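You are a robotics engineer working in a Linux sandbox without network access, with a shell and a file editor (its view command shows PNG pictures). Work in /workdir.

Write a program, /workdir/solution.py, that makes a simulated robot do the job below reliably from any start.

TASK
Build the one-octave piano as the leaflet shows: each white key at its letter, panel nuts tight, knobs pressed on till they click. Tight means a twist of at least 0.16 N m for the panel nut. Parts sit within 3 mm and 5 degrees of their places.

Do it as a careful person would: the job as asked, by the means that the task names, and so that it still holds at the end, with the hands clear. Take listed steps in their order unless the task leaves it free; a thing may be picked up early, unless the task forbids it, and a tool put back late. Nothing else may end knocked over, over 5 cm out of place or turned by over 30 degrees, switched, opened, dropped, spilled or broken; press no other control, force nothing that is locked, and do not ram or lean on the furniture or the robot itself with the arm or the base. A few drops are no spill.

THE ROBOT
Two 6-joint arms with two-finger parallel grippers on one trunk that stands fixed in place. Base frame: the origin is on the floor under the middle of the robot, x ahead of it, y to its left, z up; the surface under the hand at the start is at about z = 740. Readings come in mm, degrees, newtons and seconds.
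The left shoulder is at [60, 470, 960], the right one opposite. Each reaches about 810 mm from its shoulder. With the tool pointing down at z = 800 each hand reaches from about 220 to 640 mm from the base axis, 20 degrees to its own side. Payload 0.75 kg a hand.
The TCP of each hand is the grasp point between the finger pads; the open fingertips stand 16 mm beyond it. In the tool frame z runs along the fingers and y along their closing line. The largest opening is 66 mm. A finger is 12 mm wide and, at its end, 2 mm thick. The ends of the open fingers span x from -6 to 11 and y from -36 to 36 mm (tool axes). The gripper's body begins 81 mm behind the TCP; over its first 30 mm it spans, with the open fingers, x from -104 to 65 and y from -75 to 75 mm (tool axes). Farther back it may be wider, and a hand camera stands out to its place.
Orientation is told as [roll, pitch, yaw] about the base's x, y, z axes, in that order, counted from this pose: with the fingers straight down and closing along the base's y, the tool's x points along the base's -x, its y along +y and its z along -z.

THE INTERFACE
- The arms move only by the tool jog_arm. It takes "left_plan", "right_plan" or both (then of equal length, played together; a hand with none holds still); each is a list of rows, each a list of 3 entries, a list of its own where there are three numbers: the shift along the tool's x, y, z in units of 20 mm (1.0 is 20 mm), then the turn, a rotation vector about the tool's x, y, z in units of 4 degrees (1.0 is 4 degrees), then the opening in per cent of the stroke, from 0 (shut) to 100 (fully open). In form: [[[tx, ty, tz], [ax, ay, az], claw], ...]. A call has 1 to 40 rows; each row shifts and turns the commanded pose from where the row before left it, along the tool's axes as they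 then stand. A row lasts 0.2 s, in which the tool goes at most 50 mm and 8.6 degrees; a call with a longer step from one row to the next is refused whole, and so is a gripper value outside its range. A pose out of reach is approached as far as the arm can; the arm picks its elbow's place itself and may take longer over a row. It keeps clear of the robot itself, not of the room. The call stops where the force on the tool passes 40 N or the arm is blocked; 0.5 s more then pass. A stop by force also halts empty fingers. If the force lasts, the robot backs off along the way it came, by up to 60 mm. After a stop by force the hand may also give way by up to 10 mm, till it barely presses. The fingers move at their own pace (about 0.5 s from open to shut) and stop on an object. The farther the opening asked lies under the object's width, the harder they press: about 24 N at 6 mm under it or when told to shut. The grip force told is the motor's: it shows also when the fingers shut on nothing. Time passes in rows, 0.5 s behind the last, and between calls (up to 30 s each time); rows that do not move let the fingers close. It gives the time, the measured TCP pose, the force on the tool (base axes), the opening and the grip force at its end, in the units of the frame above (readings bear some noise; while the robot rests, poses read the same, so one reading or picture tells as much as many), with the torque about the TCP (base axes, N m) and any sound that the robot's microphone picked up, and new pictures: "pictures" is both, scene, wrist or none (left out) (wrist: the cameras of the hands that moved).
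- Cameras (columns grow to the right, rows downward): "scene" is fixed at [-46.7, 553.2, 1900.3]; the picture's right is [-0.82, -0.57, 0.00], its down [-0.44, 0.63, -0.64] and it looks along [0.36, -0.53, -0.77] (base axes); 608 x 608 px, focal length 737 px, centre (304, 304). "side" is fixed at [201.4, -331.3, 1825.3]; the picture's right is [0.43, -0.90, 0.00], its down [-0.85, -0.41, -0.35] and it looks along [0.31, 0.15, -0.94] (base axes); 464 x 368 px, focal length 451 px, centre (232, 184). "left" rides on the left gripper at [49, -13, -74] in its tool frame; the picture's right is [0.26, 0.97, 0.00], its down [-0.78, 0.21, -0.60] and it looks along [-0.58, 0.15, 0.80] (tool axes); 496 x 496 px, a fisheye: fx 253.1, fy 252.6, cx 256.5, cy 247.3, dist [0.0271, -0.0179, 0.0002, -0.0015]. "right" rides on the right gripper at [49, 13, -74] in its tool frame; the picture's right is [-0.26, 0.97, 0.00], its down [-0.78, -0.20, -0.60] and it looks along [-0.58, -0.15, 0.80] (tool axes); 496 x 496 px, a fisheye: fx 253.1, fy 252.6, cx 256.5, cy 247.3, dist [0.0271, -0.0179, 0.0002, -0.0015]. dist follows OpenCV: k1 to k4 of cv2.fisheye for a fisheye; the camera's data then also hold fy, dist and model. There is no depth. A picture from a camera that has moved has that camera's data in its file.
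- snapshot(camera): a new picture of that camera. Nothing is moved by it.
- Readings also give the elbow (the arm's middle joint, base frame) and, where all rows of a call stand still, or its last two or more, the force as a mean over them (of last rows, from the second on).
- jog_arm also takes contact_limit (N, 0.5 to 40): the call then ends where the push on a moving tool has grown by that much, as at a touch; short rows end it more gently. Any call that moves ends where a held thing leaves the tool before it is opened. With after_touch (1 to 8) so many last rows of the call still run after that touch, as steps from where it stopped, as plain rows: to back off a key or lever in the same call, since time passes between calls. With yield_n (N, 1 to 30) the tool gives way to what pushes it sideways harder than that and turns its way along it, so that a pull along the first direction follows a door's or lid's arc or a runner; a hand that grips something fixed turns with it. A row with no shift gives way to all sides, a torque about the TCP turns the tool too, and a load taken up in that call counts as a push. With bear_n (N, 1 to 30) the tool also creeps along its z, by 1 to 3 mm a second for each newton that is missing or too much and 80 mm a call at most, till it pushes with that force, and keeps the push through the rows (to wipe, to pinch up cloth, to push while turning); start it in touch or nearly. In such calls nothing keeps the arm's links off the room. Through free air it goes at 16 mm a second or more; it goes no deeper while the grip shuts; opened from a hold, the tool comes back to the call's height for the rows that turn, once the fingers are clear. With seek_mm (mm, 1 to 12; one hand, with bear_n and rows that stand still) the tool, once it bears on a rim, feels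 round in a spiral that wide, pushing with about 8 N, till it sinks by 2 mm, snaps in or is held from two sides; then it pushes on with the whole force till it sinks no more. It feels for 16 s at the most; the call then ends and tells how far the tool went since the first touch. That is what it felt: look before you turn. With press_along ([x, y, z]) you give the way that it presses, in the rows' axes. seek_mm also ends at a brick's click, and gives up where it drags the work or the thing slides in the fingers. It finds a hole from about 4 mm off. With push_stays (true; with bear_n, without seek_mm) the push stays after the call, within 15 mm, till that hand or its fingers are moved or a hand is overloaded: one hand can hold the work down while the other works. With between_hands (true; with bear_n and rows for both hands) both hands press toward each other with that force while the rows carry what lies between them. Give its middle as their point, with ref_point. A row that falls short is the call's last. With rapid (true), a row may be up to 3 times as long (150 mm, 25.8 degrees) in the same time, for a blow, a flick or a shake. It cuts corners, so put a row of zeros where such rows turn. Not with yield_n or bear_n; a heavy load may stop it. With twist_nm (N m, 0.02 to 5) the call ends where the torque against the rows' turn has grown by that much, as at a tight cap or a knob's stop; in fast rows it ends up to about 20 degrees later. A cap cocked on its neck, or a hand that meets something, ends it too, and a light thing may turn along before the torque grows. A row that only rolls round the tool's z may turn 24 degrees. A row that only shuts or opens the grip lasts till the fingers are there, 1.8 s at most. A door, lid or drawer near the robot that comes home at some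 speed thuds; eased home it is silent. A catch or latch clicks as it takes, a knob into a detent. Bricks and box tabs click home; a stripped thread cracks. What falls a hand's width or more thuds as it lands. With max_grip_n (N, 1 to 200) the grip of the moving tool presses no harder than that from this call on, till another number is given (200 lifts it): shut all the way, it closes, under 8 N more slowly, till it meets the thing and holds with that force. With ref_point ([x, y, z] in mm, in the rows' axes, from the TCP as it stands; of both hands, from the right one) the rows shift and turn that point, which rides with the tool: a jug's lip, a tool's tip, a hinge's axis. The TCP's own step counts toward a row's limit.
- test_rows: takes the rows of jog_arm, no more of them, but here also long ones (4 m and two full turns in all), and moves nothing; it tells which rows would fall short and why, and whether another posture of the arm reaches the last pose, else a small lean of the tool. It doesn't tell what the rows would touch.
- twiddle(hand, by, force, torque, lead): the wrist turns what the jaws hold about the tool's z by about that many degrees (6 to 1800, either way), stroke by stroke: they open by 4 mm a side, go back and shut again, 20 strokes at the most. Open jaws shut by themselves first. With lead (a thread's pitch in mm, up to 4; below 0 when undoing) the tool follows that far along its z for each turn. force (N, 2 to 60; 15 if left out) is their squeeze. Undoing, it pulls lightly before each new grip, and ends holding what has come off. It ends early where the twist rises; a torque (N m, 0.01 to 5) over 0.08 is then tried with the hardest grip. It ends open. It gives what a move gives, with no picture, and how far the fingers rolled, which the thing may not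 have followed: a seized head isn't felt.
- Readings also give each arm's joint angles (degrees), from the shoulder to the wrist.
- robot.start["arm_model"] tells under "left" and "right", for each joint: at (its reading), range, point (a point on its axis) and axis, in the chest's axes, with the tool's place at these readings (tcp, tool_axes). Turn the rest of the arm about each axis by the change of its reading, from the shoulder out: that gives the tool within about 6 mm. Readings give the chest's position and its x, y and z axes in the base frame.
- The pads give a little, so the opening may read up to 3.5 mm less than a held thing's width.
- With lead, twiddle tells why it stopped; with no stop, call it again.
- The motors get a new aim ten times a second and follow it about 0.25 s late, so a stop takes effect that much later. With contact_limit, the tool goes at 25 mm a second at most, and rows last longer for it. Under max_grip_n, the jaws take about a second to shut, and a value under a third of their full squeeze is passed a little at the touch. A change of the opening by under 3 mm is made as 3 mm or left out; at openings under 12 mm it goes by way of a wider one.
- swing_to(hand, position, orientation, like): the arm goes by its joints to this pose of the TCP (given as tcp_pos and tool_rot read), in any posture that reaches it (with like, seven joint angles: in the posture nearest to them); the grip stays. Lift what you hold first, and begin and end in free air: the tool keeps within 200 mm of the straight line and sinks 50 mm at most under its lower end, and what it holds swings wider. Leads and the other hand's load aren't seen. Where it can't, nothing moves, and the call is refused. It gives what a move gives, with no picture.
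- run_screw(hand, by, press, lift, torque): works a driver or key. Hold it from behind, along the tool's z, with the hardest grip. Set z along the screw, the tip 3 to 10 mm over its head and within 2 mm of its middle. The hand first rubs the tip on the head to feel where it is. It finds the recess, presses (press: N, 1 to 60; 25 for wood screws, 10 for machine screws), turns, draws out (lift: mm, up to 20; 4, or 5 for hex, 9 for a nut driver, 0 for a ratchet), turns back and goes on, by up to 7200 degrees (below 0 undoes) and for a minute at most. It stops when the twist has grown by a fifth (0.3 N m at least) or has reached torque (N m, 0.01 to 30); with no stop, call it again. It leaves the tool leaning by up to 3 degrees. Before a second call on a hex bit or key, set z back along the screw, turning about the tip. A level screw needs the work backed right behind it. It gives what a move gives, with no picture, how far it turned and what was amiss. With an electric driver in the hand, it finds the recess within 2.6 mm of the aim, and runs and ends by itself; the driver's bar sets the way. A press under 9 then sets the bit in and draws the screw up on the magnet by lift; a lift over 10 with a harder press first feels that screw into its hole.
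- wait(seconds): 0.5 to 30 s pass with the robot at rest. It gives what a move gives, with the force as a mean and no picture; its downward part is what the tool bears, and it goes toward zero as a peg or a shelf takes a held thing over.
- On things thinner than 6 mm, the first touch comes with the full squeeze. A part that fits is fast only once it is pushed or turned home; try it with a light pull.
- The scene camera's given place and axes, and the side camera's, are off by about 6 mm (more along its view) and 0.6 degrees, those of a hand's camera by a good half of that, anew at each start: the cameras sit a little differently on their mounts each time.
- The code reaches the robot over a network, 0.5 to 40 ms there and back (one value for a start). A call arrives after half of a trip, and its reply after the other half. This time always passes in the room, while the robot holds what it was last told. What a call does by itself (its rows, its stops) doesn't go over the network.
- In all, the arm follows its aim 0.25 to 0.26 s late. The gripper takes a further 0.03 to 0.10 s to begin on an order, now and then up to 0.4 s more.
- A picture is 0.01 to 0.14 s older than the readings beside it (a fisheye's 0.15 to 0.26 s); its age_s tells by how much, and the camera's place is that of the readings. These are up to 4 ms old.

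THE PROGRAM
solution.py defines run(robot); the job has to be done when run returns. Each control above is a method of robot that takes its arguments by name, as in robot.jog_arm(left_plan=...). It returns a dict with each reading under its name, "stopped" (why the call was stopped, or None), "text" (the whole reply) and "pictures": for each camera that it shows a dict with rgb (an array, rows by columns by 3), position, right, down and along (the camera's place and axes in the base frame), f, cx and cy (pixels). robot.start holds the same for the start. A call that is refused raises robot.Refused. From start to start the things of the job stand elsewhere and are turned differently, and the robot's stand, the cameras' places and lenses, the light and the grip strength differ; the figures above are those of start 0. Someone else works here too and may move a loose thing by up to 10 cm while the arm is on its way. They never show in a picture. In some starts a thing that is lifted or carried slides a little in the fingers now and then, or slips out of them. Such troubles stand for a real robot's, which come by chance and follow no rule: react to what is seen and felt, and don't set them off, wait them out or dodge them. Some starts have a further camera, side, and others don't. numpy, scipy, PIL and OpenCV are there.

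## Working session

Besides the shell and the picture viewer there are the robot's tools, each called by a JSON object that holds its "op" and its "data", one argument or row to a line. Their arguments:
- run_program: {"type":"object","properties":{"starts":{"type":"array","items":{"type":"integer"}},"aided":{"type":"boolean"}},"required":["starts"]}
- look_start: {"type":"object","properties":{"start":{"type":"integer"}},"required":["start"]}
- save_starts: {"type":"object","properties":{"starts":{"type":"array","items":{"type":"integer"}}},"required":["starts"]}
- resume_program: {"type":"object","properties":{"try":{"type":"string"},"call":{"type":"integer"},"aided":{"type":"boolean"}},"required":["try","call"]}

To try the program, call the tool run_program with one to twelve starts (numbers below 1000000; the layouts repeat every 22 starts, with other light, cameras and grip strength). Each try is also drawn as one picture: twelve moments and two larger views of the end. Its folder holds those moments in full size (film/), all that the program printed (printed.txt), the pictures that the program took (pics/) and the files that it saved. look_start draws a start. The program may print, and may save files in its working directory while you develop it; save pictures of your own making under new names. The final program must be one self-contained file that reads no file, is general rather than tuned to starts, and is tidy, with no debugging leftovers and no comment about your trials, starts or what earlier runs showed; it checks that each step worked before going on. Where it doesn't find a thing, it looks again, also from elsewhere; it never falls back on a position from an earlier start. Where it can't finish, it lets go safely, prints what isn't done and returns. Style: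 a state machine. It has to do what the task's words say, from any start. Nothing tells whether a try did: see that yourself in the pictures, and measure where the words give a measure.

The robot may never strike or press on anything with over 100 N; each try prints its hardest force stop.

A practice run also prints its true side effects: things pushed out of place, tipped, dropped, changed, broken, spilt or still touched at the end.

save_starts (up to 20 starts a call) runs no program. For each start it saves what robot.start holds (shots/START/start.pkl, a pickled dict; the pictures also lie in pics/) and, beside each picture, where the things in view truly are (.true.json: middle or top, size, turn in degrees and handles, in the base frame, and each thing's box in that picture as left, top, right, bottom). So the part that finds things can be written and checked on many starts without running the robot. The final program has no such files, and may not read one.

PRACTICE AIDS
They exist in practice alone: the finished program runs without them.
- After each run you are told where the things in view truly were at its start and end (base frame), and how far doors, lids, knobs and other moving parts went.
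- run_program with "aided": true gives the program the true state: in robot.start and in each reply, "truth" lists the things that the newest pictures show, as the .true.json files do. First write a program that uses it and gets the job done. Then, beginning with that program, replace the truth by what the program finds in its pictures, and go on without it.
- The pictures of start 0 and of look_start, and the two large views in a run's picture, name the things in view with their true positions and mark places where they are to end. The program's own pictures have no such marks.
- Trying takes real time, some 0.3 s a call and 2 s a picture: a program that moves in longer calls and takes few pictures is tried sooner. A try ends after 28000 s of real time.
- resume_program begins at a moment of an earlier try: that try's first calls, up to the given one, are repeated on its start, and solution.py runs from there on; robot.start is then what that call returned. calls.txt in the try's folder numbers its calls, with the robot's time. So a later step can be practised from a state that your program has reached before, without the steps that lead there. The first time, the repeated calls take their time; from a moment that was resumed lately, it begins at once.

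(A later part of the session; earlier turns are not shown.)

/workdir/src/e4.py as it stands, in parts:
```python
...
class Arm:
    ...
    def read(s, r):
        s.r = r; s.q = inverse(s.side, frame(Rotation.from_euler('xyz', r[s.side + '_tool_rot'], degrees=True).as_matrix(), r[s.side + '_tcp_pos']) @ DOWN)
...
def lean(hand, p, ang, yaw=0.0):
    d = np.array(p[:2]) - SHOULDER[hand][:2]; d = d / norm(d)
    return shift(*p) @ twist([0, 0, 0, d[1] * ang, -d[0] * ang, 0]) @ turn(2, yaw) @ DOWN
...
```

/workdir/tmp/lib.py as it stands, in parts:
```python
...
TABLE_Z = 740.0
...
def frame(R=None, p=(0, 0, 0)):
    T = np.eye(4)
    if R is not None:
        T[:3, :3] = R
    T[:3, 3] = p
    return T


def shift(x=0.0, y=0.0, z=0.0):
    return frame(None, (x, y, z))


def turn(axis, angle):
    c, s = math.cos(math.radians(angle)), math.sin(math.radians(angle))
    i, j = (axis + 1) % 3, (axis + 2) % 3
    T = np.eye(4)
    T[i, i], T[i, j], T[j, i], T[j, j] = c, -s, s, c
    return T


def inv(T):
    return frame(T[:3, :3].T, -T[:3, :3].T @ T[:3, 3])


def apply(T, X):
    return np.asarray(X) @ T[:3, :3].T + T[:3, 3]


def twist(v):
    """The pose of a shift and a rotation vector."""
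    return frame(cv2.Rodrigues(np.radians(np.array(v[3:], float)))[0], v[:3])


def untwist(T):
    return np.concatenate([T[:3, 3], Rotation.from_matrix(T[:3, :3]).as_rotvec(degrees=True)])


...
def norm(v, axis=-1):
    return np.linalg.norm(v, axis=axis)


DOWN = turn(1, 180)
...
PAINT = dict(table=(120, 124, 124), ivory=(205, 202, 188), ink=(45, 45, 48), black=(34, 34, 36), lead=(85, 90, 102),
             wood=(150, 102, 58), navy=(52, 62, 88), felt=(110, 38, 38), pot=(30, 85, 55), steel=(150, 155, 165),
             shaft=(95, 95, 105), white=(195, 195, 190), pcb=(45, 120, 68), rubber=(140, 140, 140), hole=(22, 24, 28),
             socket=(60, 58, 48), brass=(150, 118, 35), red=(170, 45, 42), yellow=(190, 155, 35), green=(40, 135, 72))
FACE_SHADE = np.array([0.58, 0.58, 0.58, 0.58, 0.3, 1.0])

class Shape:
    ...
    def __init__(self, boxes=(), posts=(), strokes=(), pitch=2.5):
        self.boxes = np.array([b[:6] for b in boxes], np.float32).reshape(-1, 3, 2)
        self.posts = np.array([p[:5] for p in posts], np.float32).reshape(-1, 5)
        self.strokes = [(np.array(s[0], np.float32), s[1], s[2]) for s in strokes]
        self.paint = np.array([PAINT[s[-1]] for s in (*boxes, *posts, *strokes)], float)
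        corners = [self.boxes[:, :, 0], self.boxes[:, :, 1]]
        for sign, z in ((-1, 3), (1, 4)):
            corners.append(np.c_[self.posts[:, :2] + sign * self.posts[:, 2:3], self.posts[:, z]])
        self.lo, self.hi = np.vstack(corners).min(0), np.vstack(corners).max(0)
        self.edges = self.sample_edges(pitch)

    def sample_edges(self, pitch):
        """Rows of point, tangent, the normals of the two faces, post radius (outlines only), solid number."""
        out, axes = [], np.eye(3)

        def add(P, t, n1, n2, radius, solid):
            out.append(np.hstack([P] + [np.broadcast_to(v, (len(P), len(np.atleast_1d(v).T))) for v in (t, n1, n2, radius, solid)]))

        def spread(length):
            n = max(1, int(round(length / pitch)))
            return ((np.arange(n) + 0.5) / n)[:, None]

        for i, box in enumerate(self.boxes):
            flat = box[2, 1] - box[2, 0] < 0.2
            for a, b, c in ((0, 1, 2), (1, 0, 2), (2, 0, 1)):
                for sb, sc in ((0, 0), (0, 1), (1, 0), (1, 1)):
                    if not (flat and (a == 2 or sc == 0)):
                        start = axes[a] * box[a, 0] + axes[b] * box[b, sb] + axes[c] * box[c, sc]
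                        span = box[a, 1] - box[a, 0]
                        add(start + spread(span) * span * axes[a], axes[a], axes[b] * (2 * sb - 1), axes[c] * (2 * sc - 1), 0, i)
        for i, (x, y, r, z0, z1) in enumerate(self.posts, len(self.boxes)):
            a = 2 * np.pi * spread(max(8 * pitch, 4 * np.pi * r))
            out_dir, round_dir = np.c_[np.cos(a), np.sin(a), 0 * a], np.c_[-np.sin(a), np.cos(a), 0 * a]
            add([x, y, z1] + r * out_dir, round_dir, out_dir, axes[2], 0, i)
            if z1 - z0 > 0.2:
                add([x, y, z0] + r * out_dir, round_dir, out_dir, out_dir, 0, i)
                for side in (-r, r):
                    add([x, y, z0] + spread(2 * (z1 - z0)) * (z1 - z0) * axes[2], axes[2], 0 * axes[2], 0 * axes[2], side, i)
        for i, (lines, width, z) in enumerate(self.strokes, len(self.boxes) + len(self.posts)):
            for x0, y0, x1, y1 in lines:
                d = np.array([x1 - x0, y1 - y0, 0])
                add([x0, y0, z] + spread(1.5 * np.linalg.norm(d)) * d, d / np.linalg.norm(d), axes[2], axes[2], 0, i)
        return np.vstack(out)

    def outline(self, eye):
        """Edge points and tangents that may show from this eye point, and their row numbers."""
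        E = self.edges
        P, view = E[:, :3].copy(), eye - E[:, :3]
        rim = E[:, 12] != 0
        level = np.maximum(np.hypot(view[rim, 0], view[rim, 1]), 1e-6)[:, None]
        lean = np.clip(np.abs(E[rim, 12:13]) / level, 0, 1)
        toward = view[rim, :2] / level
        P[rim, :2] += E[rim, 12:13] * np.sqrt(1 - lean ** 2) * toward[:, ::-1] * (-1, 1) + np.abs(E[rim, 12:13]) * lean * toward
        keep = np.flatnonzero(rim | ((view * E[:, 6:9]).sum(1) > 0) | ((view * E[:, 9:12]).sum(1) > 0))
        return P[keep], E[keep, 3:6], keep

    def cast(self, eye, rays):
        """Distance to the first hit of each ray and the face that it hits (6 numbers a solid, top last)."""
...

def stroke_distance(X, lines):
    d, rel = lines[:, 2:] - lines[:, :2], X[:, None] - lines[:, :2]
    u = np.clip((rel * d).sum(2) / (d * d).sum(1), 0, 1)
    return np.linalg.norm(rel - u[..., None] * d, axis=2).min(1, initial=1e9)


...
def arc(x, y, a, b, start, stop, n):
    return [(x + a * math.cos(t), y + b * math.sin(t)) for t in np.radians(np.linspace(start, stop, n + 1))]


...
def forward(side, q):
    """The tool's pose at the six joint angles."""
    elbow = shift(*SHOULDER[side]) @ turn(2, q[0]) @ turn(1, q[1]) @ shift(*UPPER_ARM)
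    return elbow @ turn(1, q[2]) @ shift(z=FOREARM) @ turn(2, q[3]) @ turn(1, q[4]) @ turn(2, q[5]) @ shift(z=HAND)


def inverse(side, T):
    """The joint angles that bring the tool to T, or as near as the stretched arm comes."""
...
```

View /workdir/tmp/a.png

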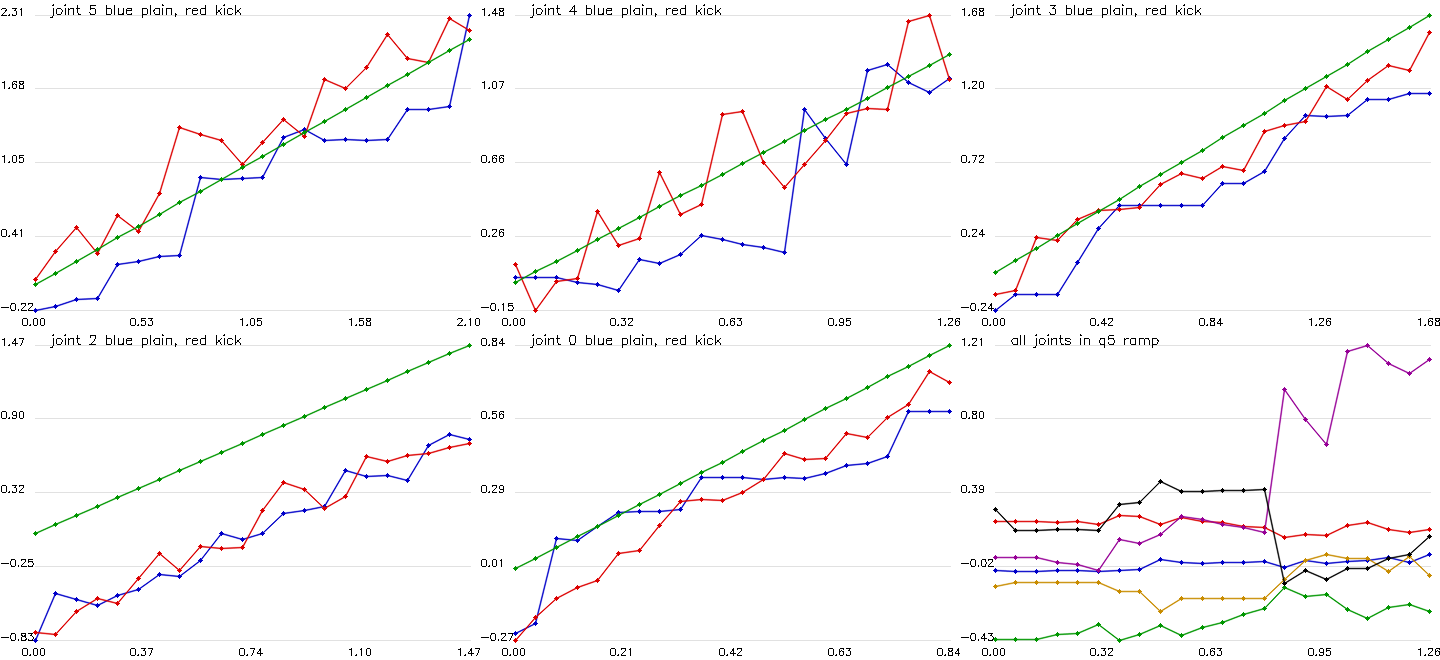

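```bash
cd /workdir; python - <<'E'
import pickle
exec(open('tmp/lib.py').read()); exec(open('src/e4.py').read())
np.set_printoptions(suppress=True,linewidth=200,precision=2)
home = inverse('right', lean('right', [480, -170, 850], 10, 0))
L=pickle.load(open('runs/008_start4/log.pkl','rb'))
for j in (5,4,3,2,0):
    for kick in (0,3):
        D=[l for l in L if l[0]==(j,kick)]
        E=np.array([untwist(inv(forward('right',home+l[1]))@forward('right',home+l[2])) for l in D])
        Q=np.array([l[2]-l[1] for l in D])
        print(j,kick,'cart sd',E[3:].std(0),'joint sd',Q[3:].std(0))
        if (j,kick) in((5,0),(0,0)): print(np.c_[E,Q])
E
```

```text
5 0 cart sd [0.39 0.48 0.42 0.08 0.08 0.16] joint sd [0.02 0.02 0.11 0.11 0.06 0.21]
[[-0.14 -1.49  1.8   0.32  0.24 -0.19 -0.1   0.3  -0.19 -0.13  0.27 -0.22]
 [-0.35 -1.28  1.75  0.24  0.23 -0.19 -0.12  0.31 -0.22 -0.04  0.23 -0.29]
 [-0.37 -1.27  1.65  0.24  0.13 -0.3  -0.1   0.26 -0.13 -0.12  0.12 -0.33]
 [-0.38 -1.16  1.56  0.24  0.13 -0.4  -0.09  0.26 -0.16 -0.12  0.14 -0.42]
 [-0.1  -1.05  1.43  0.19  0.29 -0.09 -0.11  0.28 -0.22  0.04  0.29 -0.23]
 [-0.21 -0.94  1.35  0.11  0.28 -0.09 -0.14  0.26 -0.2   0.13  0.24 -0.3 ]
 [-0.11 -0.64  1.37  0.11  0.28 -0.19 -0.1   0.28 -0.23  0.12  0.25 -0.36]
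 [-0.12 -0.53  1.28  0.11  0.28 -0.29 -0.09  0.28 -0.26  0.12  0.27 -0.45]
 [-0.33 -1.13  1.25  0.28  0.13  0.09 -0.07  0.23 -0.17 -0.16  0.21  0.12]
 [-0.55 -1.11  1.18  0.28  0.13 -0.01 -0.09  0.25 -0.23 -0.16  0.25  0.  ]
 [-0.66 -1.    1.11  0.28  0.13 -0.11 -0.08  0.27 -0.28 -0.16  0.28 -0.09]
 [-0.67 -0.89  1.02  0.28  0.13 -0.21 -0.07  0.27 -0.3  -0.16  0.3  -0.18]
 [-0.71 -0.66  0.74  0.23  0.19  0.1  -0.08  0.28 -0.38 -0.07  0.4   0.06]
 [-0.72 -0.55  0.65  0.23  0.09 -0.01 -0.05  0.23 -0.32 -0.15  0.29  0.03]
 [-0.83 -0.43  0.58  0.13  0.09 -0.11 -0.08  0.22 -0.3  -0.05  0.23 -0.16]
 [-0.94 -0.32  0.5   0.13  0.09 -0.21 -0.08  0.23 -0.35 -0.05  0.27 -0.26]
 [-1.06 -0.31  0.42  0.13  0.09 -0.31 -0.08  0.24 -0.38 -0.05  0.29 -0.37]
 [-1.07 -0.2   0.33  0.13  0.09 -0.41 -0.07  0.24 -0.4  -0.05  0.32 -0.46]
 [-1.04  0.29  0.48  0.07  0.16 -0.21 -0.06  0.31 -0.51  0.06  0.37 -0.3 ]
 [-1.05  0.31  0.38  0.07  0.16 -0.31 -0.06  0.3  -0.52  0.06  0.39 -0.4 ]
 [-1.05  0.31  0.38 -0.01  0.15 -0.31 -0.09  0.27 -0.45  0.14  0.29 -0.48]
 [-1.47 -0.18  0.39  0.17 -0.01  0.17 -0.06  0.26 -0.44 -0.16  0.27  0.21]]
5 3 cart sd [0.54 0.32 0.32 0.07 0.16 0.15] joint sd [0.01 0.02 0.06 0.11 0.18 0.19]
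4 0 cart sd [0.95 0.39 0.11 0.1  0.22 0.15] joint sd [0.03 0.03 0.08 0.09 0.21 0.19]
4 3 cart sd [0.39 0.35 0.39 0.09 0.13 0.14] joint sd [0.02 0.03 0.09 0.06 0.18 0.17]
3 0 cart sd [0.4  0.26 0.2  0.11 0.12 0.09] joint sd [0.02 0.02 0.07 0.12 0.17 0.11]
3 3 cart sd [0.49 0.44 0.27 0.11 0.12 0.15] joint sd [0.02 0.03 0.08 0.09 0.14 0.16]
2 0 cart sd [0.34 0.3  0.21 0.07 0.06 0.04] joint sd [0.02 0.02 0.07 0.06 0.06 0.05]
2 3 cart sd [0.51 0.37 0.23 0.08 0.12 0.14] joint sd [0.01 0.03 0.1  0.08 0.12 0.16]
0 0 cart sd [0.61 0.44 0.26 0.13 0.06 0.09] joint sd [0.1  0.02 0.06 0.15 0.07 0.19]
[[ 0.75 -2.65  2.26  0.3   0.58  0.44 -0.24  0.29 -0.04  0.16  0.4   0.1 ]
 [ 0.63 -2.63  2.18  0.31  0.58  0.48 -0.25  0.29 -0.07  0.16  0.43  0.14]
 [ 1.19 -0.71  2.09  0.27  0.31  0.19  0.03  0.25 -0.01 -0.06  0.17  0.26]
 [ 0.87 -0.99  2.01  0.28  0.3   0.23 -0.01  0.26 -0.04 -0.06  0.19  0.26]
 [ 0.02 -0.18  1.1   0.19  0.2   0.26 -0.    0.26 -0.26 -0.04  0.27  0.29]
 [-0.21 -0.17  1.03  0.19  0.09  0.29  0.01  0.24 -0.23 -0.13  0.19  0.38]
 [-0.53 -0.35  0.95  0.2   0.09  0.33 -0.03  0.25 -0.28 -0.13  0.22  0.38]
 [-0.74 -0.65  0.95  0.2   0.09  0.37 -0.07  0.25 -0.28 -0.13  0.22  0.38]
 [-0.96 -0.83  0.86  0.21  0.08  0.41 -0.1   0.25 -0.31 -0.13  0.24  0.39]
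 [-0.26 -0.03  0.95  0.09  0.1   0.25 -0.02  0.21 -0.21 -0.01  0.12  0.24]
 [-0.19  0.19  0.86 -0.04  0.21  0.11 -0.06  0.23 -0.25  0.2   0.18 -0.07]
 [-0.4  -0.1   0.86 -0.03  0.21  0.15 -0.1   0.23 -0.25  0.2   0.18 -0.07]
 [-0.71 -0.4   0.87 -0.03  0.21  0.18 -0.15  0.24 -0.28  0.2   0.19 -0.08]
 [-0.93 -0.58  0.78 -0.02  0.2   0.22 -0.18  0.24 -0.3   0.2   0.21 -0.07]
 [-1.34 -0.68  0.83 -0.11  0.1   0.25 -0.22  0.21 -0.24  0.23  0.04 -0.1 ]
 [-1.35 -0.77  0.82 -0.09  0.18  0.4  -0.24  0.25 -0.31  0.28  0.16 -0.  ]
 [-1.26 -0.86  0.8  -0.1   0.19  0.34 -0.25  0.23 -0.27  0.29  0.14 -0.08]
 [-1.37 -1.16  0.79 -0.1   0.18  0.38 -0.28  0.21 -0.25  0.29  0.13 -0.07]
 [-1.58 -1.45  0.79 -0.09  0.08  0.41 -0.3   0.17 -0.16  0.22  0.   -0.01]
 [-0.99 -0.74  0.88 -0.01  0.1   0.25 -0.17  0.2  -0.2   0.12  0.07  0.02]
 [-1.2  -1.04  0.88 -0.01  0.09  0.29 -0.21  0.2  -0.2   0.12  0.07  0.02]
 [-1.41 -1.33  0.88 -0.    0.09  0.33 -0.25  0.2  -0.2   0.12  0.07  0.02]]
0 3 cart sd [0.29 0.32 0.19 0.07 0.1  0.1 ] joint sd [0.04 0.03 0.08 0.08 0.14 0.14]
```

```bash
cd /workdir; cat tools/k5.py tools/k6.py; ls tmp
```

```text
exec(open('/workdir/tools/dv.py').read()); exec(open('/workdir/tools/models.py').read())
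from scipy.optimize import least_squares
W,m,M0=pickle.load(open('tmp/finger.pkl','rb')); p,Ts=pickle.load(open('tmp/c4.pkl','rb')); sh=case_shape(p); rng=np.random.default_rng(1); data={}
for s in (2,4):
    L=pickle.load(open(f'runs/006_start{s}/log.pkl','rb')); Tc=tpose([t for t in truth(s) if t['name']=='piano case'][0]); rows=[]; mount=MOUNT['right']@twist(m[2*s+1]); corr=twist([0,0,-4,0,0,-4])
    for tag,q0,q1,push,q,r in L:
        v=View(r['pictures']['right']); hide(v,mount,66); pp,R=fk('right',q); tool=frame(R,pp); best=None
        for tr in range(20):
            T,sc,pr=fit1(v,[(sh,inv(tool@corr@twist((tr>0)*rng.normal(size=6)*[6,6,5,2,2,1])@mount)@Tc)],0,stages=((4,24),(3,14),(2,8),(1,4),(1,2.5)))
            if best is None or sc>best[0]: best=(sc,T)
            if best[0]>0.66: break
        if best[0]>.6: corr=inv(tool)@Tc@inv(best[1])@inv(mount)
        rows.append((tag,q0,q1,push,q,best[1],best[0]))
    data[s]=(Tc,mount,rows)
pickle.dump(data,open('tmp/k5.pkl','wb'))
exec(open('/workdir/tools/k3.py').read().split('for s,(Tc,res)')[0])
data=pickle.load(open('tmp/k5.pkl','rb'))
for s,(Tc,mount,R_) in data.items():
    rows=[(q,np.sign(q-q0)*(np.abs(q-q0)>.3),T) for tag,q0,q1,push,q,T,sc in R_ if tag=='look' and sc>.6]
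    for name,use in (('off',()),('grav',(0,)),('back',(1,)),('grav+back',(0,1)),('g+b+gain',(0,1,3))):
        def f(x):
            C=Tc@twist([x[6],x[7],0,0,0,x[8]]); r=[]
            for q,d,T in rows:
                qq=q+x[:6]
                if 0 in use: qq[[1,2,4]]+=x[15:18]*lever(q)
                if 1 in use: qq+=x[18:24]*d
                if 3 in use: qq+=x[30:36]*(q-[35,45,70,0,70,0])/100
                p,R=fk('right',qq); e=untwist(inv(frame(R,p))@C@inv(T)@inv(mount@twist(x[9:15]))); r.append(e/[1,1,1,.25,.25,.25])
            return np.r_[np.ravel(r),x[:6]/3,x[6:9]/.3,x[9:12]/.5,x[12:15]/.3,x[15:]/5]
        sol=least_squares(f,np.zeros(36),loss='soft_l1'); x=sol.x; r=f(x)[:6*len(rows)].reshape(-1,6)*[1,1,1,.25,.25,.25]
        print(s,len(rows),name,'rms',r.std(0),'off',x[:6],*[x[a:b] for u,(a,b) in enumerate(((15,18),(18,24),(24,30),(30,36))) if u in use])
    F=[r for r in R_ if r[0] in('fine','still','trim')]; E=[];TT=[]
    for tag,q0,q1,push,q,T,sc in F:
        P=lambda q:frame(*fk('right',q)[::-1]); true=Tc@inv(T)@inv(mount)
        E.append(np.r_[untwist(inv(P(q1))@P(q)),untwist(inv(P(q))@true)]); TT.append(np.r_[q1-q0,q-q0,ik('right',true[:3,3],true[:3,:3])-q])
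    E=np.array(E); TT=np.array(TT)
    print('read-goal rms: first24',np.sqrt((E[9:27,:6]**2).mean(0)),'nohold',np.sqrt((E[27:39,:6]**2).mean(0))); print('true-read std',E[3:,6:].std(0))
    if s==4:
      for t in TT[9:21]: print(t[:6],t[6:12],t[12:]-TT[:,12:].mean(0))
      print(TT[-3:,6:12])
a.png
b.png
c3.pkl
c4.pkl
casefit.pkl
finger.pkl
k1.pkl
k5.pkl
lib.py
m.png
m1.pkl
m1.png
m2.png
```

```bash
cd /workdir; python - <<'E'
import pickle
exec(open('tmp/lib.py').read())
np.set_printoptions(suppress=True,linewidth=200,precision=2)
data=pickle.load(open('tmp/k5.pkl','rb'))
for s,(Tc,mount,R_) in data.items():
    F=[r for r in R_ if r[0] in('fine','still')]
    A=[];B=[]
    for tag,q0,q1,push,q,T,sc in F:
        G=forward('right',q1); true=Tc@inv(T)@inv(mount)
        A.append(untwist(inv(G)@forward('right',q))); B.append(untwist(inv(G)@true))
    A=np.array(A);B=np.array(B); A-=A.mean(0);B-=B.mean(0)
    print(s,'read-goal',A.std(0),'true-goal',B.std(0),'true-read',(A-B).std(0),'corr',(A*B).mean(0)/A.std(0)/B.std(0))
E
```

```text
2 read-goal [1.19 0.7  1.13 0.13 0.16 0.15] true-goal [1.15 0.73 1.17 0.12 0.15 0.14] true-read [0.23 0.22 0.16 0.07 0.07 0.09] corr [0.98 0.95 0.99 0.86 0.9  0.8 ]
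4 read-goal [0.97 0.88 1.38 0.13 0.19 0.14] true-goal [0.92 0.87 1.43 0.13 0.2  0.15] true-read [0.24 0.3  0.17 0.1  0.08 0.06] corr [0.97 0.94 0.99 0.71 0.92 0.93]
```

```bash
cd /workdir; cat > lib/20_vision.py <<'E'
# ---------------------------------------------------------------- pictures

LENS_RADIUS = 282
FINGER_WIRE = np.array([(17.9, 20.1, -28.6), (8.67, 1.75, 16), (8.67, 0, 16), (-1.26, 0, 16), (-17.8, 4.5, -30.6)])
FINGER_HULLS = [[(8.7, 0, 16), (8.7, 1.8, 16), (-1.3, 0, 16), (-1.3, 1.8, 16),
                 (20.5, 25.6, -41), (20.5, 4, -41), (-26, 5, -54), (-26, 25, -54)],
                [(x, y, z) for x, z in arc(16.5, -48, 11, 11, 0, 360, 12) for y in (5.5, 27)],
                list(itertools.product((-24, 20.5), (5.5, 25.6), (-54, -74)))]


class View:
    """One picture of a hand camera, with its fisheye lens and a mask of the pixels that show the room."""

    def __init__(self, data):
        self.rgb = np.asarray(data['rgb'], np.float32)
        self.focal, self.centre = np.array([data['f'], data['fy']]), np.array([data['cx'], data['cy']])
        self.dist, self.size = data['dist'], np.array(self.rgb.shape[1::-1])
        u, _, vt = np.linalg.svd(np.array([data['right'], data['down'], data['along']]).T)
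        self.told = frame(u @ vt, data['position'])
        self.angles = np.linspace(0, 1.5, 600)
        self.free = np.zeros(self.rgb.shape[:2], np.uint8)
        cv2.circle(self.free, tuple(int(c) for c in self.centre), LENS_RADIUS, 1, -1)
        self.free[:2] = self.free[-2:] = self.free[:, :2] = self.free[:, -2:] = 0
        self.blurred = {0: self.rgb}

    def bend(self, t):
        k, s = self.dist, t * t
        return t * (1 + s * (k[0] + s * (k[1] + s * (k[2] + s * k[3]))))

    def project(self, X):
        r = np.hypot(X[..., :1], X[..., 1:2]) + 1e-9
        return X[..., :2] * (self.bend(np.minimum(np.arctan2(r, X[..., 2:]), 1.5)) / r) * self.focal + self.centre

    def rays(self, uv):
        m = (uv - self.centre) / self.focal
        r = np.hypot(m[..., :1], m[..., 1:]) + 1e-9
        t = np.interp(r, self.bend(self.angles), self.angles)
        return np.concatenate([m / r * np.sin(t), np.cos(t)], -1)

    def sees(self, uv):
        x, y = (np.clip(uv[..., i] + 0.5, 0, self.size[i] - 1).astype(int) for i in (0, 1))
        return self.free[y, x] > 0

    def colours(self, uv, blur=0):
        if blur not in self.blurred:
            self.blurred[blur] = cv2.GaussianBlur(self.rgb, (0, 0), blur)
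        return cv2.remap(self.blurred[blur], uv.astype(np.float32), None, cv2.INTER_CUBIC, borderMode=cv2.BORDER_REPLICATE)

    def hide_hand(self, mount, gap):
        rows, columns = np.indices(self.size[::-1] // 4) * 4 + 1.5
        body = self.rays(np.dstack([columns, rows])) @ mount[2, :3] < 0.17
        mask = cv2.resize(body.astype(np.uint8), tuple(self.size), interpolation=cv2.INTER_NEAREST)
        for hull in FINGER_HULLS:
            P, u = np.array(hull) + (0, gap / 2, 0), np.linspace(0, 0.5, 4)[:, None, None, None]
            P = (P * u + P[:, None] * (1 - u)).reshape(-1, 3)
            for side in (-1, 1):
                uv = self.project(apply(inv(mount), P * (1, side, 1)))
                cv2.fillConvexPoly(mask, cv2.convexHull(np.round(uv).astype(np.int32)), 1)
        self.free[cv2.dilate(mask, np.ones((7, 7), np.uint8)) > 0] = 0


def calibrate_mount(views, told, gap):
    """The camera's true pose on the tool, from the outline of the open fingers."""
    points, ahead, sides = [], [], []
    for side in (-1, 1):
        wire = (FINGER_WIRE + (0, gap / 2, 0)) * (1, side, 1)
        for a, u in ((0, np.linspace(0.06, 0.94, 14)), (2, np.linspace(0.15, 0.85, 5)), (3, np.linspace(0.06, 0.94, 14))):
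            points += [wire[a] + k * (wire[a + 1] - wire[a]) for k in u]
            ahead += [wire[a] + (k + 0.01) * (wire[a + 1] - wire[a]) for k in u]
            sides += [[side]] * len(u)

    def image(v, P=np.array(points)):
        return views[0].project(apply(inv(told @ twist(v)), P))

    def brightness(uv, blur):
        return np.mean([view.colours(uv, blur).mean(2) for view in views], 0)

    along = image(np.zeros(6), np.array(ahead)) - image(np.zeros(6))
    normal = along[:, ::-1] * (-1, 1) * sides / norm(along)[:, None]
    guesses = [np.array([x, y, z, 0, 0, 0]) for x in range(-12, 13) for y in range(-12, 13) for z in (-5, 0, 5)]
    uv = np.array([image(v) for v in guesses])
    step = np.sqrt(np.abs(brightness(uv + 3 * normal, 1.5)) + 1) - np.sqrt(np.abs(brightness(uv - 3 * normal, 1.5)) + 1)
    v = guesses[np.clip(step, -1, 2.5).sum(1).argmax()]
    for reach in (8, 5, 3, 2):
        offsets, uv = np.arange(-reach, reach + 0.1, 0.25), image(v)
        slope = 4 * np.gradient(brightness(uv[:, None] + offsets[:, None] * normal[:, None], 0.7), axis=1)
        best = offsets[slope.argmax(1)]
        weight, edge = np.clip(slope.max(1) / 8, 0, 1) * (np.abs(best) < reach - 0.2), uv + best[:, None] * normal
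        v = least_squares(lambda v: np.r_[((image(v) - edge) * normal).sum(1) * weight / 0.3, v / (6, 6, 7, 0.5, 0.5, 0.5)],
                          v, loss='soft_l1', x_scale='jac').x
    return told @ twist(v)


def render(scene, rays):
    """Cast rays (camera axes) into a list of (shape, pose in the camera); give distance, thing and face."""
    far, thing, face = np.full(len(rays), np.inf), np.full(len(rays), -1), np.zeros(len(rays), int)
    for i, (shape, T) in enumerate(scene):
        middle = apply(T, shape.middle)
        room = middle @ middle - shape.radius ** 2
        k = np.flatnonzero(rays @ middle > (math.sqrt(room) if room > 0 else -np.inf))
        if len(k):
            t, f = shape.cast(inv(T)[:3, 3], rays[k] @ T[:3, :3])
            nearer = t < far[k]
            k = k[nearer]
            far[k], thing[k], face[k] = t[nearer], i, f[nearer]
    return far, thing, face


def palette(scene):
    """Expected colour of every face of the scene (the table's comes first) and each thing's first row."""
    parts = [np.array([PAINT['table']], float)] + [shape.faces for shape, _ in scene]
    return np.vstack(parts), np.r_[np.cumsum([len(p) for p in parts])[:-1], 0]


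class Probes:
    """Short lines across the edges that a scene should show, each matched along itself with the picture."""
    HALF = 8

    def __init__(self, view, scene, which, scale, reach, learn=False):
        self.place(view, scene, which, scale)
        wide = int(round(2 * reach / scale))
        self.shifts = np.arange(-wide, wide + 1) * scale / 2
        self.score, self.strength = np.zeros((len(self.uv), len(self.shifts))), np.zeros(len(self.uv))
        if len(self.uv):
            self.match(view, scene, scale, wide, learn)

    def place(self, view, scene, which, scale):
        """Choose the edge points that are in sight, and find how their pictures move with their things."""
        rows = []
        for i in which:
            shape, T = scene[i]
            P, tangent, trust = shape.outline(inv(T)[:3, 3])
            X = apply(T, P)
            uv = view.project(X)
            along = view.project(X + 0.1 * tangent @ T[:3, :3].T) - uv
            length = norm(along)
            k = np.flatnonzero(view.sees(uv) & (X[:, 2] > 5) & (length > 0.03 * view.focal[0] / norm(X)))
            normal = along[k, ::-1] * (-1, 1) / length[k, None]
            heading = np.arctan2(normal[:, 1], normal[:, 0]) % np.pi // (np.pi / 4)
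            slope = 10 * ((view.project(X[k, None] + 0.1 * T[:3, :3].T) - uv[k, None]) * normal[:, None]).sum(2)
            rows.append(np.c_[uv[k], normal, norm(X[k]), np.full(len(k), i), heading, trust[k],
                              slope, np.radians(np.cross(P[k], slope))])
        A = np.vstack(rows)
        sides = A[:, None, :2] + np.array([[-0.3], [0.3]]) * A[:, None, 2:4]
        far, thing, _ = (v.reshape(-1, 2) for v in render(scene, view.rays(sides).reshape(-1, 3)))
        A = A[(np.abs(far.min(1) - A[:, 4]) < 0.6 + 0.012 * A[:, 4]) & (thing == A[:, 5:6]).any(1)]
        cell = np.c_[A[:, :2] // max(4, 2 * scale), A[:, 5:7]] @ (1e6, 1e3, 10, 1)
        A = A[np.unique(cell, return_index=True)[1]]
        A = A[view.sees(A[:, None, :2] + scale * np.array([[-3], [0], [3]]) * A[:, None, 2:4]).all(1)]
        self.uv, self.normal, self.thing, self.trust, self.slope = A[:, :2], A[:, 2:4], A[:, 5].astype(int), A[:, 7], A[:, 8:]

    def match(self, view, scene, scale, wide, learn):
        """Correlate the expected colour steps with the picture at every shift."""
        half, n = self.HALF, len(self.uv)
        line = self.uv[:, None] + (np.arange(-half - wide, half + wide)[:, None] + 0.5) * scale / 2 * self.normal[:, None]
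        _, thing, face = render(scene, view.rays(line[:, wide:-wide]).reshape(-1, 3))
        colours, first = palette(scene)
        ids = (first[thing] + face).reshape(n, -1)
        aside = self.normal[:, None, ::-1] * (-1, 1) * scale
        seen = sum(view.colours(line + k * aside, 0 if scale <= 1 else 0.6 * scale) for k in (-1, 0, 1)) / 3
        if learn:
            here, pure = seen[:, wide:-wide], np.zeros(ids.shape, bool)
            pure[:, 3:-3] = (ids[:, 3:-3] == ids[:, :-6]) & (ids[:, 3:-3] == ids[:, 6:])
            total = np.stack([np.bincount(ids[pure], here[pure][:, c], len(colours)) for c in range(3)], 1)
            colours = total + 4 * colours * here.mean((0, 1)) / colours[ids].mean((0, 1))
            colours /= np.bincount(ids[pure], minlength=len(colours))[:, None] + 4
        model = gaussian_filter1d(colours[ids], 1.7, axis=1, mode='nearest')
        window = np.exp(-0.5 * (np.arange(1 - half, half) / 3.6) ** 2)
        expected = np.diff(model, axis=1) / (model.mean((1, 2)) + 8)[:, None, None]
        level = uniform_filter1d(seen.mean(2), 2 * half, axis=1)[:, half:half + 2 * wide + 1] + 8
        slopes = np.diff(gaussian_filter1d(seen, 0.8, axis=1), axis=1)
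        power = (expected ** 2).sum(2) @ window
        match = np.einsum('nsck,nkc->ns', sliding_window_view(slopes, len(window), axis=1), expected * window[:, None]) / level
        found = sliding_window_view((slopes ** 2).sum(2), len(window), axis=1) @ window / level ** 2
        self.score = 1.12 * match / np.sqrt((power[:, None] + 1e-3) * (found + 0.25 * power[:, None] + 1e-3))
        self.score *= view.sees(line[:, half:half + 2 * wide + 1])
        self.strength = self.trust * power / (power + 0.012)

    def nearest(self, at, spread):
        """The best match of each probe near the given shifts: its shift and its weight."""
        n, s = np.arange(len(at)), self.score
        peak = np.zeros(s.shape, bool)
        peak[:, 1:-1] = (s[:, 1:-1] >= s[:, :-2]) & (s[:, 1:-1] > s[:, 2:])
        quality = np.clip((s - 0.35) / 0.45, 0, 1.2) * peak
        k = np.clip((quality * np.exp(-0.5 * ((self.shifts - at[:, None]) / spread) ** 2)).argmax(1), 1, len(self.shifts) - 2)
        a, b, c = s[n, k - 1], s[n, k], s[n, k + 1]
        found = self.shifts[k] + np.clip(0.5 * (c - a) / np.maximum(2 * b - a - c, 1e-6), -0.5, 0.5) * (self.shifts[1] - self.shifts[0])
        return found, np.minimum(quality[n, k], 1) * self.strength / (1 + ((found - at) / (0.6 * spread)) ** 2) ** 2

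    def agreement(self, at, i):
        """Which share of a thing's edges the picture bears out at these shifts, and how many there are."""
        mine = self.thing == i
        count = self.strength[mine].sum()
        return self.nearest(at, 3.0)[1][mine].sum() / (count + 1), count

    def best_of(self, twists, count):
        """The twists of a single thing that bring its edges onto the best matches."""
        k = np.round((twists @ self.slope.T - self.shifts[0]) / (self.shifts[1] - self.shifts[0])).astype(int)
        gain = np.pad(np.clip(self.score, 0, 1) ** 2 * self.strength[:, None], ((0, 0), (1, 1)))
        return twists[np.argsort(-gain[np.arange(len(gain)), np.clip(k + 1, 0, gain.shape[1] - 1)].sum(1))[:count]]


STAGES = ((4, 24), (2, 10), (1, 4.5))


def spreads(scale, reach):
    return np.geomspace(0.7 * reach, 0.9 * scale, 5)


def fit(view, shape, T, sigma, others=(), scatter=False):
    """Fit one shape from the pose T in the camera, known to sigma; give pose, agreement and edge count."""
    start, stiffness = T, np.diag(1 / np.square(sigma))
    doubt = 2 * (max(sigma[:3]) + math.radians(max(sigma[3:])) * shape.radius) * view.focal[0] / norm(T[:3, 3])
    for (scale, reach), finer in zip(STAGES + STAGES[-1:], (14, 5, 0, 0)):
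        if doubt < finer:
            continue
        probes = Probes(view, [(shape, T), *others], [0], scale, reach)
        J, v, prior = probes.slope, np.zeros(6), untwist(inv(start) @ T)
        if len(J) < 4:
            return T, 0.0, 0.0
        if scatter:
            v, scatter = probes.best_of(np.random.default_rng(0).normal(size=(3000, 6)) * sigma, 1)[0], False
            reach = 3 * scale
        for spread in spreads(scale, reach):
            found, w = probes.nearest(J @ v, spread)
            weighted = J.T * w / scale ** 2
            v = np.linalg.solve(weighted @ J + stiffness, weighted @ found - stiffness @ prior)
        T = T @ twist(v)
    return (T, *probes.agreement(J @ v, 0))


def likeness(view, shape, T, box, others=()):
    """How well the colours inside a box (x0, x1, y0, y1, z) of a shape correlate with the picture."""
    X = np.stack(np.broadcast_arrays(np.linspace(box[0], box[1], 36), np.linspace(box[2], box[3], 36)[:, None], box[4]), -1)
    X, scene = apply(T, X), [(shape, T), *others]
    uv = view.project(X)
    _, thing, face = render(scene, (X / norm(X)[..., None]).reshape(-1, 3))
    colours, first = palette(scene)
    pixel = np.maximum(norm(uv[18, 1] - uv[18, 0]), 0.1), np.maximum(norm(uv[1, 18] - uv[0, 18]), 0.1)
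    model = cv2.GaussianBlur(colours[first[thing] + face].reshape(36, 36, 3), (0, 0), 0.9 / pixel[0], sigmaY=0.9 / pixel[1])
    ok = view.sees(uv)
    if ok.mean() < 0.7:
        return 0.0
    a, b = (c[ok] - c[ok].mean(0) for c in (model, view.colours(uv)))
    return (a * b).sum() / math.sqrt((a * a).sum() * (b * b).sum() + 1e-6)


class TopView:
    """A picture laid flat on the table, as colour contrast, with the known things wiped out."""
    PITCH, RANGE = 2.0, 280.0

    def __init__(self, view, camera, scene, height):
        self.origin = np.r_[camera[:2, 3] + 90 * camera[:2, 2], TABLE_Z + height]
        ticks = np.arange(-self.RANGE, self.RANGE + 1, self.PITCH)
        W = np.stack(np.broadcast_arrays(ticks, ticks[:, None], 0), -1) + self.origin
        X = apply(inv(camera), W)
        uv, distance = view.project(X), norm(X)
        taken = render(scene, (X / distance[..., None]).reshape(-1, 3))[1].reshape(distance.shape) >= 0
        clear = view.sees(uv) & (camera[2, 3] - self.origin[2] > 0.5 * distance)
        self.clear = clear & (cv2.dilate(taken.astype(np.uint8), np.ones((3, 3), np.uint8)) == 0)
        tone = self.tone(np.maximum(view.colours(uv, 0.6), 0))
        weight = self.clear[..., None].astype(np.float32)
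        tone = (tone - np.median(tone[self.clear], 0) if self.clear.any() else tone) * weight
        around = cv2.blur(tone, (21, 21)) / (cv2.blur(weight, (21, 21))[..., None] + 0.05)
        self.image = (tone + (1 - weight) * around).astype(np.float32)

    @staticmethod
    def tone(rgb):
        level = np.log(rgb + 12)
        return 2.2 * level - 1.6 * level.mean(-1, keepdims=True)

    def template(self, shape):
        x, y = (np.arange(-n, n + 1) * self.PITCH for n in np.round((shape.hi[:2] + 7) / self.PITCH))
        X = np.stack(np.broadcast_arrays(x, y[:, None], -2000.0), -1).reshape(-1, 3)
        far, face = shape.cast(np.array([0, 0, 2000.0]), X / norm(X)[:, None])
        colours = np.where(np.isfinite(far)[:, None], shape.faces[face], PAINT['table']).reshape(len(y), len(x), 3)
        tone = cv2.GaussianBlur(self.tone(colours), (0, 0), 0.8)
        tone = (tone + tone[::-1, ::-1]) / 2
        return (tone - tone.mean((0, 1))).astype(np.float32)

    def candidates(self, shape, count, least=0.4):
        """The places (x, y, yaw up to a half turn) that look most like the shape from above."""
        template, n = self.template(shape), len(self.image)
        size, power = template.shape[1::-1], float((template ** 2).sum())
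        best, best_yaw = np.zeros((n, n), np.float32), np.zeros((n, n))
        for yaw in range(0, 180, 10) if len(shape.boxes) else [0]:
            M = cv2.getRotationMatrix2D(((n - 1) / 2, (n - 1) / 2), yaw, 1)
            image = cv2.warpAffine(self.image, M, (n, n))
            match = cv2.transform(cv2.blur(image, (1, 1)), np.zeros((1, 3)))
            match[size[1] // 2:-(size[1] // 2), size[0] // 2:-(size[0] // 2)] = cv2.matchTemplate(image, template, cv2.TM_CCORR)
            energy = cv2.transform(cv2.blur(image ** 2, size) - cv2.blur(image, size) ** 2, np.ones((1, 3))) * size[0] * size[1]
            score = cv2.warpAffine(match / np.sqrt(power * (np.maximum(energy, 0) + 0.2 * power)), M, (n, n), flags=cv2.WARP_INVERSE_MAP)
            best_yaw[score > best] = yaw
            best = np.maximum(best, score)
        best *= cv2.dilate(self.clear.astype(np.uint8), np.ones((9, 9), np.uint8))
        places = []
        while len(places) < count and best.max() > least:
            row, column = np.unravel_index(best.argmax(), best.shape)
            places.append((*(self.origin[:2] + np.array([column, row]) * self.PITCH - self.RANGE), best_yaw[row, column]))
            box = cv2.boxPoints(((float(column), float(row)), size, best_yaw[row, column]))
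            cv2.fillConvexPoly(best, np.round(box).astype(np.int32), 0)
        return places


E
python - <<'E'
import re
p='/workdir/lib/20_vision.py'; s=open(p).read()
s=s.replace("match = cv2.transform(cv2.blur(image, (1, 1)), np.zeros((1, 3)))","match = np.zeros((n, n), np.float32)")
open(p,'w').write(s)
p='/workdir/lib/10_shapes.py'; s=open(p).read()
s=s.replace("""        self.paint = np.array([PAINT[s[-1]] for s in (*boxes, *posts, *strokes)], float)
""","""        self.faces = np.array([np.multiply(PAINT[s[-1]], k) for s in (*boxes, *posts, *strokes) for k in FACE_SHADE])
""")
s=s.replace("FACE_SHADE = np.array([0.58, 0.58, 0.58, 0.58, 0.3, 1.0])","FACE_SHADE = (0.58, 0.58, 0.58, 0.58, 0.3, 1.0)")
s=s.replace("""        self.edges = self.sample_edges(pitch)
""","""        self.middle, self.radius = (self.lo + self.hi) / 2, float(norm(self.hi - self.lo)) / 2
        self.edges = self.sample_edges(pitch)
""")
s=s.replace('''"""Rows of point, tangent, the normals of the two faces, post radius (outlines only), solid number."""''','''"""Rows of point, tangent, the normals of the two faces, post radius (outlines only) and trust."""''')
s=s.replace("def add(P, t, n1, n2, radius, solid):","def add(P, t, n1, n2, radius=0, trust=1):").replace("for v in (t, n1, n2, radius, solid)","for v in (t, n1, n2, radius, trust)")
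s=s.replace("for i, box in enumerate(self.boxes):\n            flat","for box in self.boxes:\n            flat")
s=s.replace("""add(start + spread(span) * span * axes[a], axes[a], axes[b] * (2 * sb - 1), axes[c] * (2 * sc - 1), 0, i)""","""add(start + spread(span) * span * axes[a], axes[a], axes[b] * (2 * sb - 1), axes[c] * (2 * sc - 1),
                            trust=SHADOW_TRUST if c == 2 and sc == 0 else 1)""")
s=s.replace("for i, (x, y, r, z0, z1) in enumerate(self.posts, len(self.boxes)):\n            a = 2","for x, y, r, z0, z1 in self.posts:\n            a = 2")
s=s.replace("round_dir, out_dir, axes[2], 0, i)","round_dir, out_dir, axes[2])").replace("round_dir, out_dir, out_dir, 0, i)","round_dir, out_dir, out_dir, trust=SHADOW_TRUST)").replace("0 * axes[2], 0 * axes[2], side, i)","0 * axes[2], 0 * axes[2], side)")
s=s.replace("for i, (lines, width, z) in enumerate(self.strokes, len(self.boxes) + len(self.posts)):\n            for x0","for lines, _, z in self.strokes:\n            for x0").replace("axes[2], axes[2], 0, i)","axes[2], axes[2])")
s=s.replace('''"""Edge points and tangents that may show from this eye point, and their row numbers."""''','''"""Edge points, tangents and trust of the edges that may show from this eye point."""''').replace("return P[keep], E[keep, 3:6], keep","return P[keep], E[keep, 3:6], E[keep, 13]")
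s=s.replace("0.3, 1.0)\n","0.3, 1.0)\nSHADOW_TRUST = 0.25\n",1)
s=s.replace("""

def stroke_distance""","""
    def distance(self, X):
        \"\"\"How far each point lies from the solid; below 0 inside.\"\"\"
        X = X[:, None]
        box = np.maximum(self.boxes[:, :, 0] - X, X - self.boxes[:, :, 1])
        x, y, r, z0, z1 = self.posts.T
        post = np.stack([np.hypot(X[..., 0] - x, X[..., 1] - y) - r, np.maximum(z0 - X[..., 2], X[..., 2] - z1)], -1)
        return np.hstack([norm(np.maximum(d, 0)) + np.minimum(d.max(2), 0) for d in (box, post)]).min(1)


def stroke_distance""")
open(p,'w').write(s)
E
cat > lib/30_arm_model.py <<'E'
# ---------------------------------------------------------------- the arm's geometry

SHOULDER = dict(left=np.array([60.0, 470.0, 960.0]), right=np.array([60.0, -470.0, 960.0]))
UPPER_ARM, FOREARM, HAND = (59.55, 0.0, 300.0), 300.0, 199.8
UPPER_LENGTH, UPPER_ANGLE = math.hypot(*UPPER_ARM), math.degrees(math.atan2(UPPER_ARM[0], UPPER_ARM[2]))
JOINT_LOW, JOINT_HIGH = np.array([-100, -60, 26, -100, 12, -160]), np.array([100, 67, 165, 100, 120, 160])


def forward(side, q):
    """The tool's pose at the six joint angles."""
    elbow = shift(*SHOULDER[side]) @ turn(2, q[0]) @ turn(1, q[1]) @ shift(*UPPER_ARM)
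    return elbow @ turn(1, q[2]) @ shift(z=FOREARM) @ turn(2, q[3]) @ turn(1, q[4]) @ turn(2, q[5]) @ shift(z=HAND)


def jacobian(side, q):
    """The twists of the tool, in its own axes, for one degree of each joint."""
    back = inv(forward(side, q))
    return np.stack([untwist(back @ forward(side, q + 0.01 * e)) / 0.01 for e in np.eye(6)], 1)


def inverse(side, T):
    """The joint angles that bring the tool to each pose T, or as near as the stretched arm comes."""
    x, y, z = np.moveaxis(T[..., :3, 3] - HAND * T[..., :3, 2] - SHOULDER[side], -1, 0)
    span = np.clip(np.sqrt(x * x + y * y + z * z), 50, UPPER_LENGTH + FOREARM - 1e-6)
    bend = np.arccos((span ** 2 - UPPER_LENGTH ** 2 - FOREARM ** 2) / (2 * UPPER_LENGTH * FOREARM))
    rise = np.arccos((span ** 2 + UPPER_LENGTH ** 2 - FOREARM ** 2) / (2 * span * UPPER_LENGTH))
    waist, shoulder = np.arctan2(y, x), np.arctan2(np.hypot(x, y), z) - rise
    M = Rotation.from_euler('ZY', np.stack([waist, shoulder + bend], -1)).inv().as_matrix() @ T[..., :3, :3]
    wrist = np.arctan2(M[..., 1, 2], M[..., 0, 2]), np.arccos(np.clip(M[..., 2, 2], -1, 1)), np.arctan2(M[..., 2, 1], -M[..., 2, 0])
    return np.degrees(np.stack([waist, shoulder, bend, *wrist], -1)) + (0, -UPPER_ANGLE, UPPER_ANGLE, 0, 0, 0)


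def joint_room(side, T):
    """How far the tightest joint stays inside its working range at each pose; below 0 it is out of reach."""
    q = inverse(side, T)
    return np.minimum(q - JOINT_LOW, JOINT_HIGH - q).min(-1)


E
cat lib/*.py > tmp/lib.py; python - <<'E'
import pickle,time
exec(open('/workdir/tmp/lib.py').read())
np.set_printoptions(suppress=True,linewidth=200,precision=2)
q=np.array([30,20,80,10,60,-40.]); print(inverse('right',forward('right',q)), inverse('right',np.array([forward('right',q)]*2)))
t=time.time(); [inverse('right',np.eye(4)) for _ in range(100)]; print((time.time()-t)*10,'ms')
W,m,M0=pickle.load(open('/workdir/tmp/finger.pkl','rb')); E=[]
t=time.time()
for s in range(40):
    d=pickle.load(open(f'/workdir/shots/{s}/start.pkl','rb'))
    for k,h in enumerate(('left','right')):
        v=View(d['pictures'][h]); tool=frame(Rotation.from_euler('xyz',d[h+'_tool_rot'],degrees=True).as_matrix(),d[h+'_tcp_pos'])@DOWN
        M=calibrate_mount([v],inv(tool)@v.told,d[h+'_finger_gap'])
        E.append(untwist(shift(z=-.6)@M0[h]@twist(m[2*s+k])@inv(M)))
E=np.array(E); print(time.time()-t,E.mean(0),E.std(0),np.abs(E).max(0))
E
```

```text
[ 30.  20.  80.  10.  60. -40.] [[ 30.  20.  80.  10.  60. -40.]
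 [ 30.  20.  80.  10.  60. -40.]]
0.05004167556762695 ms
7.518704175949097 [ 0.25 -0.04 -0.8   0.02  0.04 -0.02] [0.97 1.41 3.2  0.25 0.21 0.44] [ 3.53  5.64 11.94  1.31  0.87  1.65]
```

```bash
cd /workdir; python - <<'E'
import pickle,time
exec(open('/workdir/tmp/lib.py').read())
np.set_printoptions(suppress=True,linewidth=200,precision=2)
W,m,M0=pickle.load(open('/workdir/tmp/finger.pkl','rb')); E=[]
print(W)
for s in range(8):
    d=pickle.load(open(f'/workdir/shots/{s}/start.pkl','rb'))
    for k,h in enumerate(('left','right')):
        v=View(d['pictures'][h]); tool=frame(Rotation.from_euler('xyz',d[h+'_tool_rot'],degrees=True).as_matrix(),d[h+'_tcp_pos'])@DOWN
        M=calibrate_mount([v],inv(tool)@v.told,d[h+'_finger_gap'])
        print(s,h,d[h+'_finger_gap'],untwist(inv(M0[h])@inv(tool)@v.told),m[2*s+k],untwist(inv(M0[h])@shift(z=.6)@M))
E
```

```text
[[ 17.91  20.12 -28.  ]
 [  8.67   1.75  16.62]
 [  8.67  -0.06  16.62]
 [ -1.26  -0.06  16.62]
 [-17.83   4.5  -30.  ]]
0 left 66.0 [0.59 0.66 0.28 0.03 0.07 0.04] [-1.05 -0.5  -1.39 -0.08  0.36 -0.19] [-1.12 -0.43 -1.5  -0.05  0.41 -0.19]
0 right 66.0 [ 0.08  0.73  0.33  0.02 -0.02 -0.01] [ 0.48 -0.49 -2.91 -0.06 -0.14  0.21] [ 0.15 -0.1  -3.19  0.14  0.04  0.19]
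1 left 65.9 [-0.79  0.44  0.1  -0.01  0.   -0.05] [-7.35  0.19 -5.98  1.1   0.98 -2.02] [-2.49 -4.63  6.48  0.06  0.76 -0.17]
1 right 65.9 [-0.79 -0.13 -0.61  0.06  0.04 -0.05] [-2.19 -3.02  1.7  -0.07 -0.23 -0.1 ] [-2.27 -2.93  1.76 -0.01 -0.17 -0.11]
2 left 66.0 [ 0.06 -0.56 -0.43 -0.15  0.17 -0.12] [-5.9  -2.32  2.02  0.17 -0.01  0.1 ] [-5.85 -1.94  1.76  0.35 -0.02  0.22]
2 right 66.0 [ 0.48 -0.14 -0.05 -0.04  0.17 -0.13] [-3.17 -0.07  2.38  0.24 -0.18  0.1 ] [-3.66  0.21  2.03  0.33  0.08  0.11]
3 left 65.9 [ 0.03  0.91  0.45  0.03  0.02 -0.  ] [-1.44 -3.83  3.56  0.28  0.25 -0.23] [-1.28 -3.73  3.5   0.3   0.16 -0.24]
3 right 65.9 [-0.35  0.86  0.19 -0.    0.06  0.07] [ 3.25  0.75 -5.5  -0.13 -0.46  0.04] [ 3.27  0.95 -5.63 -0.04 -0.46  0.02]
4 left 65.9 [-0.8   0.08 -0.24  0.09 -0.06 -0.01] [ 3.34  1.45  3.09 -0.09  0.62 -0.09] [ 3.15  1.54  3.18  0.01  0.73 -0.07]
4 right 65.9 [-0.23 -0.34 -0.26  0.05 -0.08 -0.  ] [-0.83 -1.97 -3.82  0.18  0.02 -0.07] [-0.64 -1.82 -3.95  0.25 -0.07 -0.1 ]
5 left 66.0 [-0.98  0.02  0.12  0.05  0.01 -0.05] [-3.86  0.39  5.08 -0.32  0.51  0.3 ] [-3.65  0.74  5.   -0.12  0.38  0.35]
5 right 66.0 [-0.5  -0.23 -0.52  0.05 -0.04 -0.07] [ 0.28  0.15  2.22 -0.87  0.1   0.05] [-0.05  0.34  1.97 -0.82  0.29  0.07]
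6 left 65.9 [ 0.12 -0.6   0.01 -0.07 -0.1  -0.02] [-6.06  1.34 -1.67 -0.12  0.72 -0.02] [-5.69  1.42 -1.8  -0.14  0.51  0.01]
6 right 65.9 [ 0.62 -0.3  -0.3  -0.11 -0.07  0.01] [ 2.6  -0.18 -0.24 -0.05 -0.    0.19] [ 2.45 -0.2  -0.22 -0.09  0.07  0.19]
7 left 66.0 [ 0.7   0.32  0.23  0.1   0.05 -0.01] [ 4.21  2.05  4.73  0.25 -0.47  0.4 ] [ 1.96 -0.21 10.21  0.24 -0.22 -0.19]
7 right 66.0 [ 0.26  0.25  0.02  0.13 -0.03 -0.08] [ 6.25  7.7  -3.88  0.54 -0.01  1.28] [ 2.07  2.97  7.14 -0.46  0.28  0.11]
```

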